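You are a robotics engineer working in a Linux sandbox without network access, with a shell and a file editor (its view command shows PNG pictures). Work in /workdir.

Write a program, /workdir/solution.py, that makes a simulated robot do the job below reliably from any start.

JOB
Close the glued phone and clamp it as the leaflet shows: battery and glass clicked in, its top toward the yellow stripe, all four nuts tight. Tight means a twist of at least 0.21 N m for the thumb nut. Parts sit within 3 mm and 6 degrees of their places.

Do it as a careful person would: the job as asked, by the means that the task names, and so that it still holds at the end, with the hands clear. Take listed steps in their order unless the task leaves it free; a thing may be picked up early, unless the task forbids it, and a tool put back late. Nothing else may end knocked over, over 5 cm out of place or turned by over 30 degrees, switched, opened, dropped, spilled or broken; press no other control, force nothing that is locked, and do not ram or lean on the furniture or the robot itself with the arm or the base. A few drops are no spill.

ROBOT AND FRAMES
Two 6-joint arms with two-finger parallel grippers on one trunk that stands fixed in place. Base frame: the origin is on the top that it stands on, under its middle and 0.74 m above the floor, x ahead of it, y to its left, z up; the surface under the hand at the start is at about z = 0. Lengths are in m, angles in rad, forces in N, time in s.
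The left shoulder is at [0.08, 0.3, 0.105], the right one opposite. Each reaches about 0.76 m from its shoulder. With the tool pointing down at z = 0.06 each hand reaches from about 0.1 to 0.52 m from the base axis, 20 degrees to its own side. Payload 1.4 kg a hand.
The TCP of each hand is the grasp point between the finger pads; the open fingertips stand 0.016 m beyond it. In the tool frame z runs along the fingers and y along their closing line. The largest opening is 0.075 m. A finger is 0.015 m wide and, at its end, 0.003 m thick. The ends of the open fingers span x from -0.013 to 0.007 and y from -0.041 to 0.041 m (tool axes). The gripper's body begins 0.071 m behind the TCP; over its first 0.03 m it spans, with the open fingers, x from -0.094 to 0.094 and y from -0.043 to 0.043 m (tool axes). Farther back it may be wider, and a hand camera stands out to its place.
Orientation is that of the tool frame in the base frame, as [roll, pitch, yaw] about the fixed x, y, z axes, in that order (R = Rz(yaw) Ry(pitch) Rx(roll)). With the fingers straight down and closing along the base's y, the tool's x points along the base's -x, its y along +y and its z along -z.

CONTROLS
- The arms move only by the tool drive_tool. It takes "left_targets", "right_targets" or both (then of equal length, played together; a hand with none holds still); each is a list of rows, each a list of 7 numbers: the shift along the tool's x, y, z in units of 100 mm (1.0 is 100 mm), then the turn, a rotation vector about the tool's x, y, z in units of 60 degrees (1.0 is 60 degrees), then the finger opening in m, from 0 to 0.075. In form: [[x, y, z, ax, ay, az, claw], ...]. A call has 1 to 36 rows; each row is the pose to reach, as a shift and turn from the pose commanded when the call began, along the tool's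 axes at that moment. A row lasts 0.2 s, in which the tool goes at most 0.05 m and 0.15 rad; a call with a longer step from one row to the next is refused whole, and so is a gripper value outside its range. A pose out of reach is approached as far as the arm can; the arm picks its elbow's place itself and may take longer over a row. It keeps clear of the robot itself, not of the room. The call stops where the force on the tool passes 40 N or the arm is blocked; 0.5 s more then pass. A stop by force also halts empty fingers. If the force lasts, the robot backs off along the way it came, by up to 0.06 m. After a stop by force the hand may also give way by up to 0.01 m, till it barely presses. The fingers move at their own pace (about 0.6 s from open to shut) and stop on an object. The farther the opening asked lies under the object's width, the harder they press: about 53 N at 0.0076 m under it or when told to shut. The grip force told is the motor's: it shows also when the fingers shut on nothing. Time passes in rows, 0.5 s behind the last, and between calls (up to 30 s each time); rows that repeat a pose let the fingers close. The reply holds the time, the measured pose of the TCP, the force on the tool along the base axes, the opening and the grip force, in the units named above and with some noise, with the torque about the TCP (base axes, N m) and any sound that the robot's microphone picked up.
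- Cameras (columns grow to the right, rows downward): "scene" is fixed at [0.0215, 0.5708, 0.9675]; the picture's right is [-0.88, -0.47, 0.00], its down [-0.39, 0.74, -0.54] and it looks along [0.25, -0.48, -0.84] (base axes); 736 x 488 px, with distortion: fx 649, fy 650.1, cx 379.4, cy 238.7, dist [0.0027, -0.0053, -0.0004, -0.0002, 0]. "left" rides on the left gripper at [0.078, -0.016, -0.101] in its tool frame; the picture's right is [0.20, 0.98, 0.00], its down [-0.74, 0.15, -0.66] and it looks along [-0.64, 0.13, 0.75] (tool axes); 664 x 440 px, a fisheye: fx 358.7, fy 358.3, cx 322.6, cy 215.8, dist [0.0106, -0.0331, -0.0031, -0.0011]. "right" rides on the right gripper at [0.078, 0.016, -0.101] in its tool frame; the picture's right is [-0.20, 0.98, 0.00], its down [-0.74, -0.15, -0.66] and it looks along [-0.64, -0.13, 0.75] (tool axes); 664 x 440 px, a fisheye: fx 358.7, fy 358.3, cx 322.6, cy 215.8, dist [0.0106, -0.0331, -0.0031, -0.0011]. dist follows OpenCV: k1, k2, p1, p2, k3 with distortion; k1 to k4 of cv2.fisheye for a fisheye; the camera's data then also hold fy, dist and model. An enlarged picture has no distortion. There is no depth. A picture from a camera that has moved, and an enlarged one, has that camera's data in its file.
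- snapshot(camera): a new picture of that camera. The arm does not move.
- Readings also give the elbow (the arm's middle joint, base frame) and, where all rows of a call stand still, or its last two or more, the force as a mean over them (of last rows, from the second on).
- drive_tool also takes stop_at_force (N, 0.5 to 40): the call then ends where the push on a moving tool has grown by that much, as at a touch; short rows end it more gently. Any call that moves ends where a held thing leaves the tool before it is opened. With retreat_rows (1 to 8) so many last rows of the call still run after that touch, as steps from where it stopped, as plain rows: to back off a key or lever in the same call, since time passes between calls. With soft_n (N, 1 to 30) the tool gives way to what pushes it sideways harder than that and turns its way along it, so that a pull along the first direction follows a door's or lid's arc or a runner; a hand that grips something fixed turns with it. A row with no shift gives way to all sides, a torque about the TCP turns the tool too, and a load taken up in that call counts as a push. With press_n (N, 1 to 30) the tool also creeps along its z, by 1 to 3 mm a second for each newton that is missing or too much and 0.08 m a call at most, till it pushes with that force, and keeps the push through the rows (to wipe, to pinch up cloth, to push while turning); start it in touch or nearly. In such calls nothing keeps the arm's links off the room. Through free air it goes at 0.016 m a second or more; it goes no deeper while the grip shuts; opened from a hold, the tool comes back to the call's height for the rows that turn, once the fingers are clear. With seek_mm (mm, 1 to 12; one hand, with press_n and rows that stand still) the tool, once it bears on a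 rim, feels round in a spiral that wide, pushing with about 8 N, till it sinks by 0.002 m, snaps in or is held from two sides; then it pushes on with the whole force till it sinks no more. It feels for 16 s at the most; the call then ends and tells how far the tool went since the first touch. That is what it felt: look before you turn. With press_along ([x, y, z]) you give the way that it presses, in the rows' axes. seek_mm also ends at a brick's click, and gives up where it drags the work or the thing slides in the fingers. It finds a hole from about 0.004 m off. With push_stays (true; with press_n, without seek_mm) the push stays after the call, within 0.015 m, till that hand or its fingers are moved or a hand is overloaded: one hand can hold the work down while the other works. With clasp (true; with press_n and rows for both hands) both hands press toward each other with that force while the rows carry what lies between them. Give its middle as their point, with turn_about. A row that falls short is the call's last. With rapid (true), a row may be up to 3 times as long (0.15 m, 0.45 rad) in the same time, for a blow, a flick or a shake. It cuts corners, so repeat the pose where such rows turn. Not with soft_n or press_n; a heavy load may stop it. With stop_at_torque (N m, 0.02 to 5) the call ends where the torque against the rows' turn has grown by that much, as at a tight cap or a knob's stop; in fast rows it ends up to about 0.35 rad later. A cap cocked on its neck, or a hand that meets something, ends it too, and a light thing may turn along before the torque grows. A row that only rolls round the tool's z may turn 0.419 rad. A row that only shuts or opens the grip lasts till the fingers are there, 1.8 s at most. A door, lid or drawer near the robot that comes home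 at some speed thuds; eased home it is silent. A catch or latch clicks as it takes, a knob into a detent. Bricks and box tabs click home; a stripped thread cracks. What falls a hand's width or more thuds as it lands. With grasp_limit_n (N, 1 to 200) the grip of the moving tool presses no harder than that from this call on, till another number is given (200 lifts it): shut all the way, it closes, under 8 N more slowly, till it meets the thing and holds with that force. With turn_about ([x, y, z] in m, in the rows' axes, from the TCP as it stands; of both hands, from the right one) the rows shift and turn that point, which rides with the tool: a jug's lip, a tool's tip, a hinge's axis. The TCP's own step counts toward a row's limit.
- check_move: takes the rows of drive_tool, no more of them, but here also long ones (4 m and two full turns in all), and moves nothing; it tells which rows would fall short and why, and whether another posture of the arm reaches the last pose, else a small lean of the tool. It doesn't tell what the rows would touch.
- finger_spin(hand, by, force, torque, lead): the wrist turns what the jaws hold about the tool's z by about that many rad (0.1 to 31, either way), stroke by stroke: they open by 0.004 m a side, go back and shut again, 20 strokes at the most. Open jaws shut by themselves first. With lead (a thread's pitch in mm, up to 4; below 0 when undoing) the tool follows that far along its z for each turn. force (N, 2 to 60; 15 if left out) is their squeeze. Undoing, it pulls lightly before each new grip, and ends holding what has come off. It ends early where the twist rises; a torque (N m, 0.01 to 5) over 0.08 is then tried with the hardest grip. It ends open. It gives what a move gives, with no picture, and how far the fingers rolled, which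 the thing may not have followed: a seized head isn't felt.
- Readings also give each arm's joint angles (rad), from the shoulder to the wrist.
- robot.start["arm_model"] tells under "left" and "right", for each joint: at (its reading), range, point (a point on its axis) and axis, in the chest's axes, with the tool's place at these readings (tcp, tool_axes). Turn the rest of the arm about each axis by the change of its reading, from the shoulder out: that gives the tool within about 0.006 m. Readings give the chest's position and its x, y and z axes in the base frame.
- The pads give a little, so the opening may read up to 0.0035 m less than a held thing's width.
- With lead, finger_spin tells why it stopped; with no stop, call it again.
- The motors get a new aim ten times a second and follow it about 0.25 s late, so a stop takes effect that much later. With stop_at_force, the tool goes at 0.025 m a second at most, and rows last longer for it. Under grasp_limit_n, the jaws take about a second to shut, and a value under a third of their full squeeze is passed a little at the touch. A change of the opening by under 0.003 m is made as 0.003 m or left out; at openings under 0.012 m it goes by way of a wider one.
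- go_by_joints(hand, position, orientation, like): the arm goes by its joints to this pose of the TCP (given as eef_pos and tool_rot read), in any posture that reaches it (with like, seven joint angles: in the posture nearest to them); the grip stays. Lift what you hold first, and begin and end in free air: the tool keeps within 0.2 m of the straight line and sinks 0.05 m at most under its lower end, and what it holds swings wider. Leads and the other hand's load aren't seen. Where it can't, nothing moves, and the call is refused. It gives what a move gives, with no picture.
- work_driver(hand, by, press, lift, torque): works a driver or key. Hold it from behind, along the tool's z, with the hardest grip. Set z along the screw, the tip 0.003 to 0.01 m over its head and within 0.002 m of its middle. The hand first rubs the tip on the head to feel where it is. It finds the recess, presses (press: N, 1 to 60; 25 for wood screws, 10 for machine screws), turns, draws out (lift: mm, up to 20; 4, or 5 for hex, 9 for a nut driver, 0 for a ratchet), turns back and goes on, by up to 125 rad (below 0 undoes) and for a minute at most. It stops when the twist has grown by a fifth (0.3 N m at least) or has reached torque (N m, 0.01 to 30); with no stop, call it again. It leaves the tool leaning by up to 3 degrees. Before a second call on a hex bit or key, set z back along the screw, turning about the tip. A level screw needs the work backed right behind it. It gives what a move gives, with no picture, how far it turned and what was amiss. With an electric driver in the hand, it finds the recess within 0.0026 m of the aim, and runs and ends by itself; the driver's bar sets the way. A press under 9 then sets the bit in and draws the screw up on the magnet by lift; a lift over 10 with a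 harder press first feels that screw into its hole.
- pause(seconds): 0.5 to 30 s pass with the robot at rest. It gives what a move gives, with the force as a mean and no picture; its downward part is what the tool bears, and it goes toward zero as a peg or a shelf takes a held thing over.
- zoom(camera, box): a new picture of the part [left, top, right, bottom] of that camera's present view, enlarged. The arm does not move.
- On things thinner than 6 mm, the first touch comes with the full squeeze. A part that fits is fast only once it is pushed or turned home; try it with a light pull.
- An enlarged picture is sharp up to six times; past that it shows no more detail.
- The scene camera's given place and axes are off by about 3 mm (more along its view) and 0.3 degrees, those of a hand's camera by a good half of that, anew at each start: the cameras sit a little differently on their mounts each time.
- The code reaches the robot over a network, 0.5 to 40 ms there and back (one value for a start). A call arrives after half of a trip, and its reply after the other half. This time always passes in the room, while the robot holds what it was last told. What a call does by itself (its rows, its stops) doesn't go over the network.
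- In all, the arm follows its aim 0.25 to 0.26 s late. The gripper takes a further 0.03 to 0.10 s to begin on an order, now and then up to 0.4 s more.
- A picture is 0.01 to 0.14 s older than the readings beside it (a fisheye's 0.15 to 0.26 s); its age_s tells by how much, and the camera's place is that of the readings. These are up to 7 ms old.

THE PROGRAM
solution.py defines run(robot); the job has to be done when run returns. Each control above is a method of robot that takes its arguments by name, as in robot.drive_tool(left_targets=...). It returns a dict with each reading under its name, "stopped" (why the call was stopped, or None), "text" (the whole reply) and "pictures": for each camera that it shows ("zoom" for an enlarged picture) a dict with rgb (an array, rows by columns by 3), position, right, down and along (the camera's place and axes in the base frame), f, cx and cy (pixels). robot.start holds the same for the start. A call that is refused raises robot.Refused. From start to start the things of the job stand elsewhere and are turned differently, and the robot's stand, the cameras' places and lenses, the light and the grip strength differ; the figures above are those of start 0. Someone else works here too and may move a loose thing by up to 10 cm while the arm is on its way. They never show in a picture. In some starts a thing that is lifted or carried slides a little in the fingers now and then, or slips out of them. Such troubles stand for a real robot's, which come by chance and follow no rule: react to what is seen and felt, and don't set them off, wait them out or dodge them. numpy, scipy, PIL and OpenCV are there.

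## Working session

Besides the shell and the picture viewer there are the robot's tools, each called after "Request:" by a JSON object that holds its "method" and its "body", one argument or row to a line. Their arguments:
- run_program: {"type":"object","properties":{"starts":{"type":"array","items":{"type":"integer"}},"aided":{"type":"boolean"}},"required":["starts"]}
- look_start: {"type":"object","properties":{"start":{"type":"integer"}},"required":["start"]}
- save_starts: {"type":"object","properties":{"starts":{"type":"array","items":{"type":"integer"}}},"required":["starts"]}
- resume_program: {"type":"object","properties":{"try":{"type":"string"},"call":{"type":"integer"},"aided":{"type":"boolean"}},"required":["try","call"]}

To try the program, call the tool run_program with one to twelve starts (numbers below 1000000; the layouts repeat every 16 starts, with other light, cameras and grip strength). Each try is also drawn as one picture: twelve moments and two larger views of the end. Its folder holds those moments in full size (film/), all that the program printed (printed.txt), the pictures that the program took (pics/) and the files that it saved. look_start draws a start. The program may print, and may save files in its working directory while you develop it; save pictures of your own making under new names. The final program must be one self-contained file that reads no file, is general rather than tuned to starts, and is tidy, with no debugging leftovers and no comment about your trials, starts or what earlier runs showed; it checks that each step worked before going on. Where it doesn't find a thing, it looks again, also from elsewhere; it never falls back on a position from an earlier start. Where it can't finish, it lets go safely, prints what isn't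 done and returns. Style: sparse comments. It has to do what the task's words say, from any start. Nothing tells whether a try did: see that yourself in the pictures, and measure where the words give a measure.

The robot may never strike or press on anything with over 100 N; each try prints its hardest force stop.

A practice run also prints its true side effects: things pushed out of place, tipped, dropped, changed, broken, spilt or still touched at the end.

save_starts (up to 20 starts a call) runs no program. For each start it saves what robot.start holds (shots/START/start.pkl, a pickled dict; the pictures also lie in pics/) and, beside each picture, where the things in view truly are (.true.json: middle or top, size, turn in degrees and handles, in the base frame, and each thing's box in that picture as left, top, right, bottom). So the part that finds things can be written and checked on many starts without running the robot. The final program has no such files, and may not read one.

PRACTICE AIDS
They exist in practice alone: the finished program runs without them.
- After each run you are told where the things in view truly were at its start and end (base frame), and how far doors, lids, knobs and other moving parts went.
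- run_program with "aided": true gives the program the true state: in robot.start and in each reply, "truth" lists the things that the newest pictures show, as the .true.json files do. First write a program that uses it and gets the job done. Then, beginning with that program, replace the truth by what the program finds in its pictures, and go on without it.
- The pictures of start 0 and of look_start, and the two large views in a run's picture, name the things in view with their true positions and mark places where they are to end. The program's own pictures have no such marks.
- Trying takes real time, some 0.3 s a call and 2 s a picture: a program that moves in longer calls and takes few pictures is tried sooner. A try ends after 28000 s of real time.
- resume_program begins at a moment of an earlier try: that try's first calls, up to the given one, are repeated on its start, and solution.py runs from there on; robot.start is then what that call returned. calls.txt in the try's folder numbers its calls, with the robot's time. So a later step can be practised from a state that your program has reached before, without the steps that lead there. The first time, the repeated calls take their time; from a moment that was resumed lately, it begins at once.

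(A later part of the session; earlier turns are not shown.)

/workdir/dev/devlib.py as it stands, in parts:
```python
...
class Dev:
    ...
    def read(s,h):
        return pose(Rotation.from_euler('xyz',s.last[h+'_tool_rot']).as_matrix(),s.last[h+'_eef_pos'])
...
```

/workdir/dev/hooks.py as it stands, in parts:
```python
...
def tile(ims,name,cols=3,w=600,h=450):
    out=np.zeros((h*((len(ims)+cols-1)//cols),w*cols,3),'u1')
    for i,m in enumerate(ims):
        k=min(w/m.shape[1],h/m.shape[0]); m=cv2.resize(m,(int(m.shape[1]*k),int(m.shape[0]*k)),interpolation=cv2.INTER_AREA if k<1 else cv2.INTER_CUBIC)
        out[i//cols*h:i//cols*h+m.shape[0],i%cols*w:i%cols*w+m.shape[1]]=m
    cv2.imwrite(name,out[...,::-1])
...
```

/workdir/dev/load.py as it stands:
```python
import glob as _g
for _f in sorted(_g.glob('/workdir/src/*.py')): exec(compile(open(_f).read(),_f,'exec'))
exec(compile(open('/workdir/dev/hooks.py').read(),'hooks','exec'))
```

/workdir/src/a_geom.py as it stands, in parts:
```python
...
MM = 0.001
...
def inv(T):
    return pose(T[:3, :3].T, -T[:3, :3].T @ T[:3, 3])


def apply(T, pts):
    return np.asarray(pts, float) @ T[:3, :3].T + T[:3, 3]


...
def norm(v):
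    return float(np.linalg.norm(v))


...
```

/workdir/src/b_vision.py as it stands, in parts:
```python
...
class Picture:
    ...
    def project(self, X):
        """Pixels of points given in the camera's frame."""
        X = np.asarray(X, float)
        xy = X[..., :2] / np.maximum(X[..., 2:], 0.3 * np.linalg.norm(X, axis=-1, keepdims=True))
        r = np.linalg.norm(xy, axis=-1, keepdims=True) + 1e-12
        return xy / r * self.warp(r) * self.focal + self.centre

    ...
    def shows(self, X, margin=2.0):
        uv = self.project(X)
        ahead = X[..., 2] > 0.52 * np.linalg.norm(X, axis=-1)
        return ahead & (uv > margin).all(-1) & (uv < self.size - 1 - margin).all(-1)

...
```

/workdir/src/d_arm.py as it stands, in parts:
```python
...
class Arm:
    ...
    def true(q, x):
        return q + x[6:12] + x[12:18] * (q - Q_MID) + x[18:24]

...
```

View /tmp/a.png

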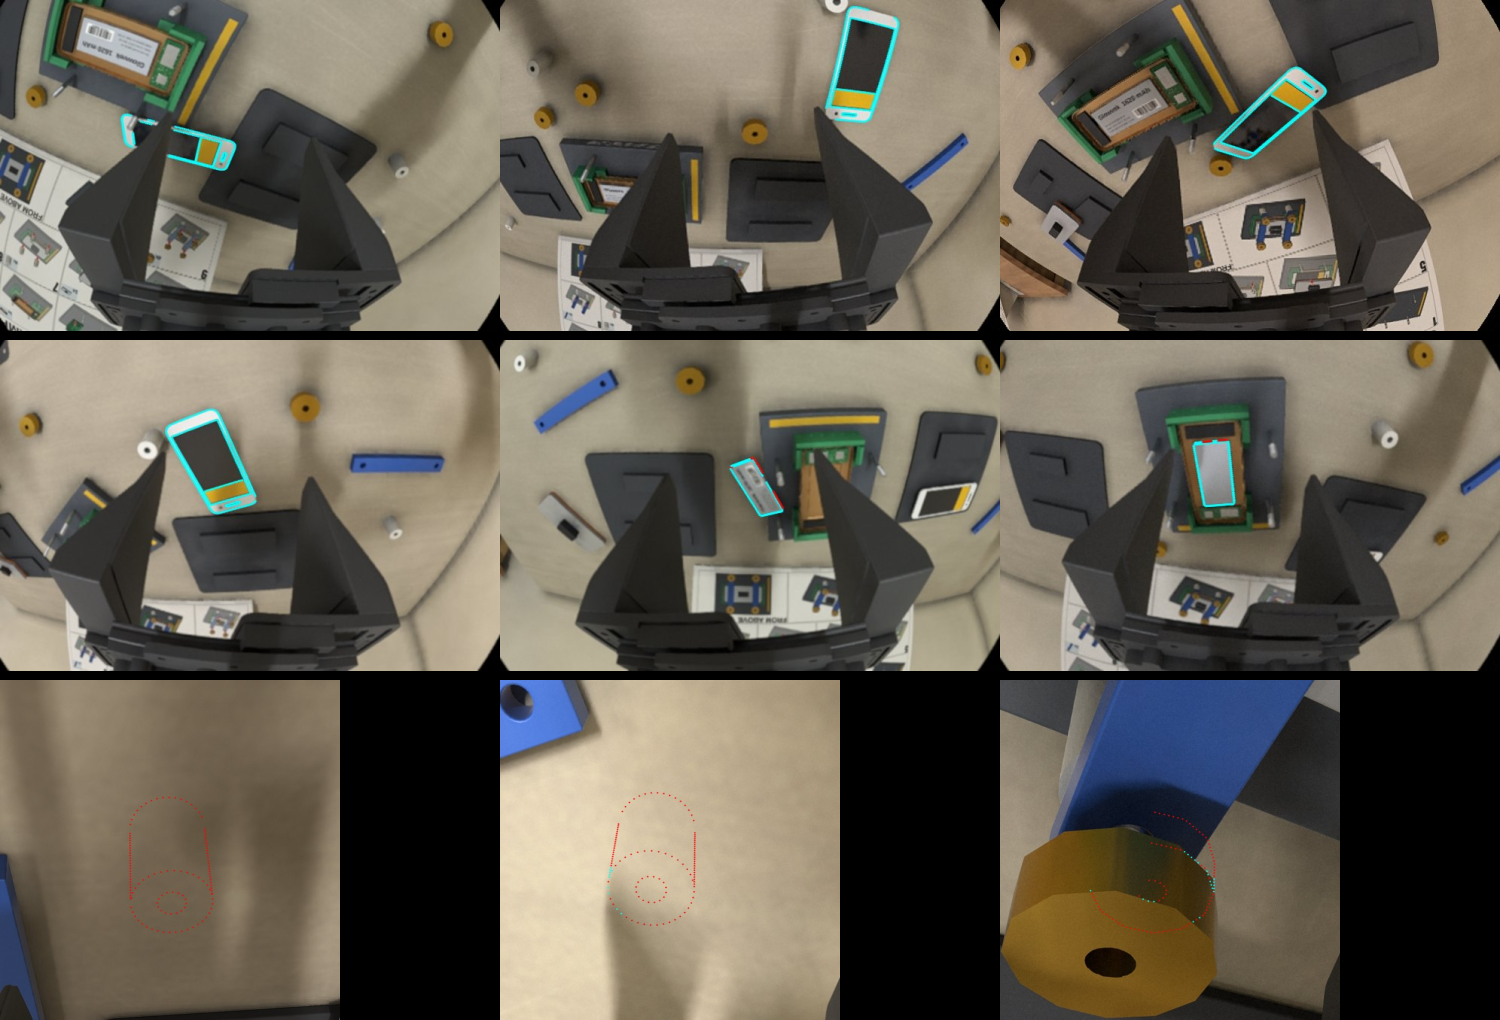

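```bash
cd /workdir; cat src/b_vision.py
```

```text
# ---------------------------------------------------------------- pictures

class Picture:
    def __init__(self, data):
        self.rgb = data["rgb"]
        self.focal = np.array([data["f"], data.get("fy", data["f"])], float)
        self.centre = np.array([data["cx"], data["cy"]], float)
        self.fisheye = data.get("model") == "fisheye"
        self.dist = np.array(data.get("dist", np.zeros(5)), float)
        u, _, vt = np.linalg.svd(np.array([data["right"], data["down"], data["along"]]).T)
        self.pose = pose(u @ vt, data["position"])
        self.size = np.array(self.rgb.shape[1::-1])
        self.blurs = {}

    def warp(self, r):
        k = self.dist
        if not self.fisheye:
            return r * (1 + k[0] * r ** 2 + k[1] * r ** 4)
        t = np.arctan(r)
        return t * (1 + t * t * (k[0] + t * t * (k[1] + t * t * (k[2] + t * t * k[3]))))

    def project(self, X):
        """Pixels of points given in the camera's frame."""
        X = np.asarray(X, float)
        xy = X[..., :2] / np.maximum(X[..., 2:], 0.3 * np.linalg.norm(X, axis=-1, keepdims=True))
        r = np.linalg.norm(xy, axis=-1, keepdims=True) + 1e-12
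        return xy / r * self.warp(r) * self.focal + self.centre

    def rays(self, uv):
        xy = (np.asarray(uv, float) - self.centre) / self.focal
        d = np.linalg.norm(xy, axis=-1, keepdims=True) + 1e-12
        if self.fisheye or self.dist.any():
            table = np.tan(np.linspace(0, 1.25, 600))
            xy = xy / d * np.interp(d, self.warp(table), table)
        return unit(np.concatenate([xy, np.ones_like(d)], -1))

    def shows(self, X, margin=2.0):
        uv = self.project(X)
        ahead = X[..., 2] > 0.52 * np.linalg.norm(X, axis=-1)
        return ahead & (uv > margin).all(-1) & (uv < self.size - 1 - margin).all(-1)

    def blurred(self, sigma):
        if sigma not in self.blurs:
            self.blurs[sigma] = cv2.GaussianBlur(self.rgb.astype(np.float32), (0, 0), sigma)
        return self.blurs[sigma]


# ---------------------------------------------------------------- shapes

# A cue weighs the change of log colour across an edge; it is positive toward the part.
BRIGHT = np.array([1, 1, 1]) / 3
WHITE = np.array([0.0, 0.2, 0.8])
GREEN = np.array([-0.7, 1.0, -0.3])
BLUE = np.array([-1.0, 0.0, 1.0])
YELLOW = np.array([0.5, 0.5, -1.0])
COPPER = np.array([1.0, -0.5, -0.5])
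DARK = np.array([-1.0, 0.0, 0.0])
ANY = np.zeros(3)


def rect(x0, x1, y0, y1):
    return np.array([[x0, y0], [x1, y0], [x1, y1], [x0, y1]], float)


def ring(x, y, r, n=16):
    a = (np.arange(n) + 0.5) * 2 * np.pi / n
    return np.c_[x + r * np.cos(a), y + r * np.sin(a)]


def rounded(hx, hy, r, n=3):
    a = np.linspace(0, np.pi / 2, n + 1)
    return np.vstack([np.c_[sx * (hx - r) + r * np.cos(a + k * np.pi / 2), sy * (hy - r) + r * np.sin(a + k * np.pi / 2)]
                      for k, (sx, sy) in enumerate([(1, 1), (-1, 1), (-1, -1), (1, -1)])])


class Shape:
    """Edges to look for and convex solids that hide them; built in mm, kept in m."""

    def __init__(self, spacing=2.0, graze=0.08):
        self.spacing, self.graze = spacing, graze
        self.edges = np.zeros((0, 8, 3))
        self.rods = []
        self.solids, self.hulls = [], []
        self.points = np.zeros((0, 3))

    def edge(self, a, b, n1, n2, outer, crease):
        """Edge a-b with face 1 on its left; a cue of None leaves that case out."""
        a, b = np.array(a, float), np.array(b, float)
        d, length = unit(b - a), norm(b - a)
        count = max(1, int(length / self.spacing + 0.37))
        rows = np.zeros((count, 8, 3))
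        rows[:, 0] = (a + np.outer((np.arange(count) + 0.5) / count, b - a)) * MM
        cues = [np.full(3, np.nan) if c is None else c for c in (outer, crease)]
        rows[:, 1:] = [d, n1, n2, np.cross(n1, d), np.cross(d, n2), *cues]
        self.edges = np.concatenate([self.edges, rows])

    def solid(self, points):
        points = np.array(points, float) * MM
        planes = ConvexHull(points).equations
        self.solids.append(planes[np.unique(planes.round(6), axis=0, return_index=True)[1]])
        self.hulls.append(points)
        self.points = np.vstack([self.points, points])

    def block(self, poly, z0, z1):
        self.solid([[x, y, z] for x, y in poly for z in (z0, z1)])

    def rim(self, poly, z, outer, crease, up=1):
        for a, b in zip(poly, np.roll(poly, -1, 0)):
            side = unit(np.array([b[1] - a[1], a[0] - b[0], 0]))
            self.edge([*a, z], [*b, z], *((UP, side) if up > 0 else (side, -UP)), outer, crease)

    def corners(self, poly, z0, z1, outer):
        sides = unit(np.c_[(np.roll(poly, -1, 0) - poly)[:, ::-1] * [1, -1], np.zeros(len(poly))])
        for i, p in enumerate(poly):
            self.edge([*p, z0], [*p, z1], sides[i - 1], sides[i], outer, None)

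    def prism(self, poly, z0, z1, outer, crease=BRIGHT):
        self.block(poly, z0, z1)
        self.rim(poly, z1, outer, crease)
        self.rim(poly, z0, outer, None, up=-1)
        self.corners(poly, z0, z1, outer)

    def decal(self, poly, z, cue):
        for a, b in zip(poly, np.roll(poly, -1, 0)):
            self.edge([*a, z], [*b, z], UP, UP, None, cue)

    def hole(self, x, y, r, z, cue=-BRIGHT):
        self.decal(ring(x, y, r), z, cue)

    def rod(self, x, y, r, z0, z1, cue):
        count = max(1, int((z1 - z0) / self.spacing + 0.37))
        for z in z0 + (np.arange(count) + 0.5) / count * (z1 - z0):
            self.rods.append([x * MM, y * MM, z * MM, r * MM, *cue])

    def facing(self, eye):
        """Edge points turned to the eye: place, tangent, way into the part, cue."""
        P, D, n1, n2, f1, f2, outer, crease = self.edges.transpose(1, 0, 2)
        view = unit(eye - P)
        one, two = (n1 * view).sum(1), (n2 * view).sum(1)
        cue = np.where(((one > 0) & (two > 0))[:, None], crease, outer)
        keep = (np.maximum(one, two) > self.graze) & ~np.isnan(cue[:, 0])
        keep &= (np.minimum(one, two) <= 0) | (np.minimum(one, two) > self.graze)
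        found = [np.stack([P, D, np.where((one > 0)[:, None], f1, f2), cue], 1)[keep]]
        if self.rods:
            rods = np.array(self.rods)
            to = (eye - rods[:, :3]) * [1, 1, 0]
            c = np.minimum(rods[:, 3:4] / np.linalg.norm(to, axis=1, keepdims=True), 1)
            for sign in (1, -1):
                out = unit(to) * c + sign * np.cross(UP, unit(to)) * np.sqrt(1 - c * c)
                found.append(np.stack([rods[:, :3] + out * rods[:, 3:4], np.tile(UP, (len(rods), 1)), -out,
                                       rods[:, 4:]], 1)[c[:, 0] < 0.5])
        return np.concatenate(found)

    def hides(self, eye, P, grow):
        """Which of the points lie behind a solid."""
        hidden = np.zeros(len(P), bool)
        for planes in self.solids:
            room = grow - planes[:, 3] - planes[:, :3] @ eye
            rate = (P - eye) @ planes[:, :3].T
            t = room / np.where(np.abs(rate) < 1e-12, 1e-12, rate)
            first = np.where(rate < -1e-12, t, 0).max(1)
            last = np.where(rate > -1e-12, t, 1).min(1)
            hidden |= first < np.minimum(last, 1)
        return hidden


# ---------------------------------------------------------------- fitting shapes to pictures

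def loose(*sigma):
    """A spread from shifts in mm and turns in degrees."""
    return np.diag(UNITS * sigma)[:, np.array(sigma) > 0]


class Body:
    """A shape on its parent or the camera, free to leave its nominal pose by spread @ z with z about 1."""

    def __init__(self, shape, nominal, parent=None, spread=None, seen=True, margin=1.5 * MM):
        self.shape, self.nominal, self.parent, self.seen, self.margin = shape, nominal, parent, seen, margin
        self.spread = np.zeros((6, 0)) if spread is None else spread
        self.z = np.zeros(self.spread.shape[1])
        self.cov = np.eye(len(self.z))
        self.count = self.matched = self.shown = 0

    @property
    def delta(self):
        return self.spread @ self.z

    @property
    def local(self):
        return self.nominal @ step(self.delta)

    @property
    def pose(self):
        return self.local if self.parent is None else self.parent.pose @ self.local

    @property
    def chain(self):
        return [self] + ([] if self.parent is None else self.parent.chain)

    @property
    def support(self):
        return self.matched / max(self.count, 1)


class Edges:
    """The edge points of some bodies that a picture should show."""

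    def __init__(self, picture, bodies):
        self.picture = picture
        poses = [b.pose for b in bodies]
        rows, owner, facing = [np.zeros((0, 4, 3))], [np.zeros(0, int)], np.ones(len(bodies))
        for i, (b, T) in enumerate(zip(bodies, poses)):
            if b.shape is not None and b.seen:
                e = b.shape.facing(inv(T)[:3, 3])
                facing[i] = max(len(e), 1)
                e[:, :3] = e[:, :3] @ T[:3, :3].T
                e[:, 0] += T[:3, 3]
                rows.append(e[picture.shows(e[:, 0], 4)])
                owner.append(np.full(len(rows[-1]), i))
        rows, owner = np.concatenate(rows), np.concatenate(owner)
        roots = np.array([id(b.chain[-1]) for b in bodies])
        for b, T, root in zip(bodies, poses, roots):
            if b.shape is not None and b.shape.solids and len(rows):
                back, kin = inv(T), roots[owner] == root
                P, hidden = apply(back, rows[:, 0]), np.zeros(len(rows), bool)
                for group, grow in ((kin, -0.25 * MM), (~kin, b.margin)):
                    if group.any():
                        hidden[group] = b.shape.hides(back[:3, 3], P[group], grow)
                rows, owner = rows[~hidden], owner[~hidden]
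        self.shown = np.bincount(owner, minlength=len(bodies)) / facing
        X, eps = rows[:, 0], 1e-5
        uv = picture.project(X)
        slopes = np.stack([(picture.project(X + eps * a) - uv) / eps for a in np.eye(3)], -1)
        along = np.einsum("nij,nj->ni", slopes, rows[:, 1])
        normal = unit(along)[:, ::-1] * [1, -1]
        normal *= np.where((np.einsum("nij,nj->ni", slopes, rows[:, 2]) * normal).sum(1) < 0, -1, 1)[:, None]
        gain = np.einsum("ni,nij->nj", normal, slopes)
        self.X, self.uv, self.normal, self.gain, self.cue, self.owner = X, uv, normal, gain, rows[:, 3], owner
        self.weight = np.clip(np.linalg.norm(along, axis=1) / np.linalg.norm(gain, axis=1), 0.05, 1)
        self.pixel = max(1.0, float(np.sqrt(picture.focal[0] / 450)))

    def jacobian(self, bodies, columns):
        """Pixel shift along each normal per sigma of each freedom."""
        J = np.zeros((len(self.X), sum(len(c) for c in columns)))
        for b, cols in zip(bodies, columns):
            if len(cols):
                moved = np.array([any(a is b for a in other.chain) for other in bodies])[self.owner]
                T = b.pose
                axes = T[:3, :3] @ rotmat(b.delta[3:]).T
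                g = self.gain[moved]
                J[np.ix_(moved, cols)] = np.c_[g @ axes, np.cross(self.X[moved] - T[:3, 3], g) @ axes] @ b.spread
        return J

    def search(self, radius, keep=3):
        """The likeliest colour steps along each normal: offsets in pixels, and weights."""
        pace = float(max(0.7, 2.0 ** np.round(np.log2(radius / 14))))
        n = int(radius / pace) + 4
        t = np.arange(-n, n + 1) * pace
        side = self.normal[:, ::-1] * [1, -1]
        image, line = self.picture.blurred(max(0.7, 0.8 * pace)), 0
        for s in (-1.5, 0, 1.5):
            at = (self.uv + s * self.pixel * side)[:, None] + t[None, :, None] * self.normal[:, None]
            line = line + cv2.remap(image, at.astype(np.float32), None, cv2.INTER_LINEAR,
                                    borderMode=cv2.BORDER_REPLICATE) / 3
        slope = np.linalg.norm(line[:, 2:] - line[:, :-2], axis=2)[:, 1:-1]
        logs = np.log(line + 8)
        change = np.einsum("nlc,nc->nl", logs[:, 4:] - logs[:, :-4], self.cue.astype(np.float32))
        fits = np.where(self.cue.any(1)[:, None], np.clip(change / 0.12, 0, 1), 0.7)[:, 1:-1]
        before, mid, after = slope[:, :-2], slope[:, 1:-1], slope[:, 2:]
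        score = ((mid > before) & (mid >= after) & (mid > 3)) * fits * mid / (mid + 14)
        best = np.argsort(-score, axis=1)[:, :keep]
        fine = 0.5 * (before - after) / np.minimum(before - 2 * mid + after, -1e-3)
        offsets = t[3:-3][best] + pace * np.clip(np.take_along_axis(fine, best, 1), -0.5, 0.5)
        return offsets, np.take_along_axis(score, best, 1)


def fit(pictures, bodies, reach=(8, 3, 1.2)):
    """Moves the bodies onto the edges in pictures from one camera place; reach (mm) narrows pass by pass."""
    sizes = np.cumsum([0] + [len(b.z) for b in bodies])
    columns = [np.arange(a, b) for a, b in zip(sizes, sizes[1:])]
    z, H, seen = np.concatenate([b.z for b in bodies]), np.eye(sizes[-1]), []
    for far in reach:
        seen = [e for e in (Edges(p, bodies) for p in pictures) if len(e.X)]
        if not seen:
            break
        J, offsets, scores, wide, fine = [], [], [], [], []
        for e in seen:
            J.append(e.jacobian(bodies, columns))
            radius = max(far * MM * float(np.median(np.linalg.norm(e.gain, axis=1))), 3 * e.pixel)
            e.offsets, e.scores = e.search(radius)
            offsets.append(e.offsets)
            scores.append(e.scores)
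            fine.append(np.full(len(e.X), 0.6 * e.pixel))
            wide.append(np.clip(1.5 * np.linalg.norm(J[-1], axis=1), fine[-1], radius / 2))
        J, offsets, scores, wide, fine = map(np.concatenate, (J, offsets, scores, wide, fine))
        weight = np.concatenate([e.weight for e in seen])
        dz = np.zeros(len(z))
        for narrow in (1, 1, 0.7, 0.7, 0.5, 0.5, 0.35, 0.35, 0.25, 0.25):
            spread = np.maximum(wide * narrow, fine)
            miss = offsets - (J @ dz)[:, None]
            belief = scores * np.exp(-0.5 * (miss / spread[:, None]) ** 2)
            total = belief.sum(1) + 1e-9
            w = weight * total / (total + 0.15) / (2.5 * spread) ** 2
            H = np.eye(len(z)) + J.T @ (J * w[:, None])
            dz = np.linalg.solve(H, J.T @ (w * (belief * offsets).sum(1) / total) - z)
        z = z + dz
        for b, cols in zip(bodies, columns):
            b.z = z[cols]
    cov = np.linalg.inv(H)
    if seen:
        hit = ((np.abs(offsets - (J @ dz)[:, None]) < 2.2 * fine[:, None]) & (scores > 0.15)).any(1)
        owner = np.concatenate([e.owner for e in seen])
    for i, (b, cols) in enumerate(zip(bodies, columns)):
        b.cov = cov[np.ix_(cols, cols)]
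        b.count = float(weight[owner == i].sum()) if seen else 0
        b.matched = float(weight[hit & (owner == i)].sum()) if seen else 0
        b.shown = max((e.shown[i] for e in seen), default=0)
```

```bash
cd /workdir; ls runs/025_start121/pics | wc -l; ls runs/025_start121/pics | tail -4; python3 - <<'E'
import json,glob
seen={}
for f in glob.glob('/workdir/shots/*/pics/*.true.json'):
    for t in json.load(open(f))['things']:
        if t['name'] not in seen: seen[t['name']]=1; print({k:v for k,v in t.items() if k not in('box',)} if 'board' in t['name'] or 'mat' in t['name'] else t['name'])
E
```

```text
568
862_zoom.json
862_zoom.png
863_zoom.json
863_zoom.png
clamp base
end cradle
stop sleeve
clamp bar
glued phone
pressure pad
thumb nut
slim battery pack
front glass
{'name': 'pad board', 'centre': [0.435, -0.306, 0.006], 'size': [0.17, 0.19, 0.012], 'yaw': -91.0, 'tilt': 0, 'foot_top_z': [0.0, 0.012]}
```

```bash
cd /workdir; cat > dev/t30.py <<'E'
exec(open('/workdir/dev/load.py').read())
import glob,json
CASES=[(114,(505,44,10),560),(120,(209,96,10),625),(121,(221,218,10),565),(115,(257,-69,14),810)]
def views(s,p,after,n=4):
    out=[]
    for f in sorted(glob.glob(f'/workdir/runs/025_start{s}/pics/*.json'),key=lambda f:int(f.split('/')[-1].split('_')[0])):
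        if 'true' in f or 'zoom' in f or int(f.split('/')[-1].split('_')[0])<after+60: continue
        d=json.load(open(f)); d['rgb']=np.zeros((440,664,3),'u1'); P=Picture(d); X=apply(inv(P.pose),np.array(p)*MM)
        if P.shows(X,40) and (norm(X)<0.36 or 'scene' in f) and all(norm(P.pose-o[1].pose)>0.2 for o in out): out.append((f[:-5],P,P.project(X)))
    return out[:n]
if __name__=='__main__' and len(sys.argv)<2:
    ims=[]
    for s,p,after in CASES:
        v=views(s,p,after,6)
        for f,P,uv in v:
            im=cv2.imread(f+'.png')[...,::-1]; u,w=uv.astype(int); r=30 if 'scene' in f else 75; ims.append(im[max(w-r,0):w+r,max(u-r,0):u+r])
        ims+=[np.zeros((9,9,3),'u1')]*(6-len(v))
    tile(ims,'/tmp/a.png',6,250,250)
E
python3 dev/t30.py
```

```text
(no output)
```

View /tmp/a.png

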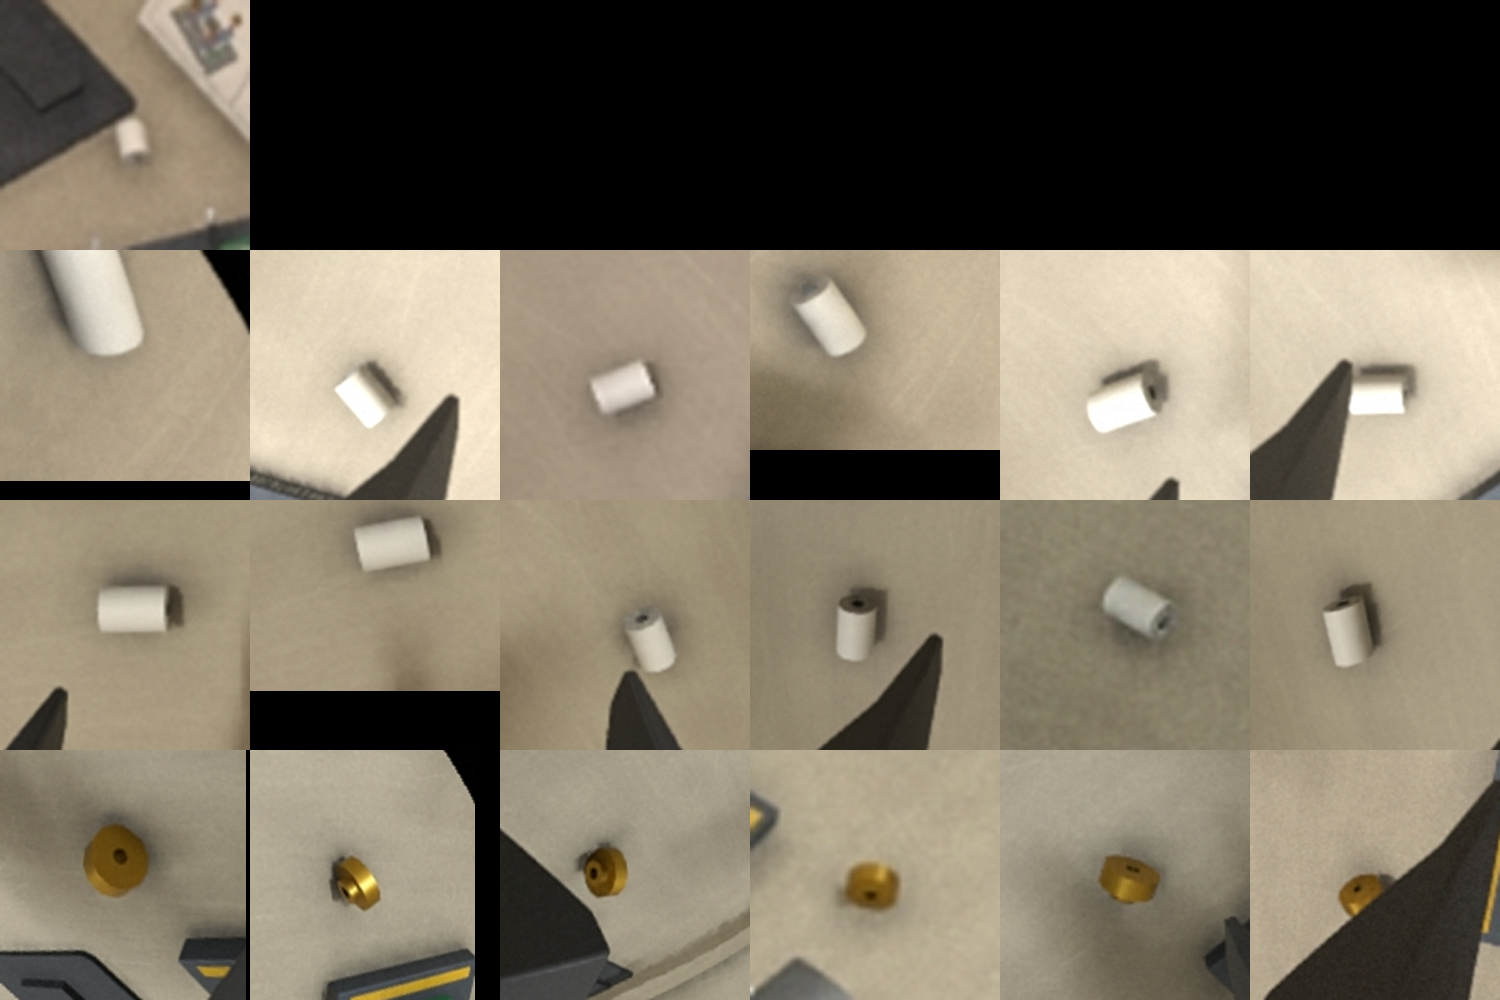

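```bash
cd /workdir && python3 dev/build.py final && wc -l solution.py src/*.py && grep -c inject solution.py; cp solution.py dev/final_v1.py; cat dev/build.py
```

```text
  2183 solution.py
   162 src/a_geom.py
   319 src/b_vision.py
   214 src/c_parts.py
   326 src/d_arm.py
   164 src/e_plan.py
    56 src/f_find.py
   181 src/g_bench.py
   227 src/gg_survey.py
   273 src/h_job.py
   261 src/i_fasten.py
  4366 total
0
import glob,sys
s=''.join(open(f).read() for f in sorted(glob.glob('/workdir/src/*.py')))
mode=sys.argv[1]
if mode in('log','drop'):
    s+='\n\n'+open('/workdir/dev/hooks.py').read()+'\n_run=run\ndef run(robot):\n    globals()["run"]=_run; '+('inject(robot); ' if mode=='drop' else '')+'devrun(robot)\n'
open('/workdir/solution.py','w').write(s)
```

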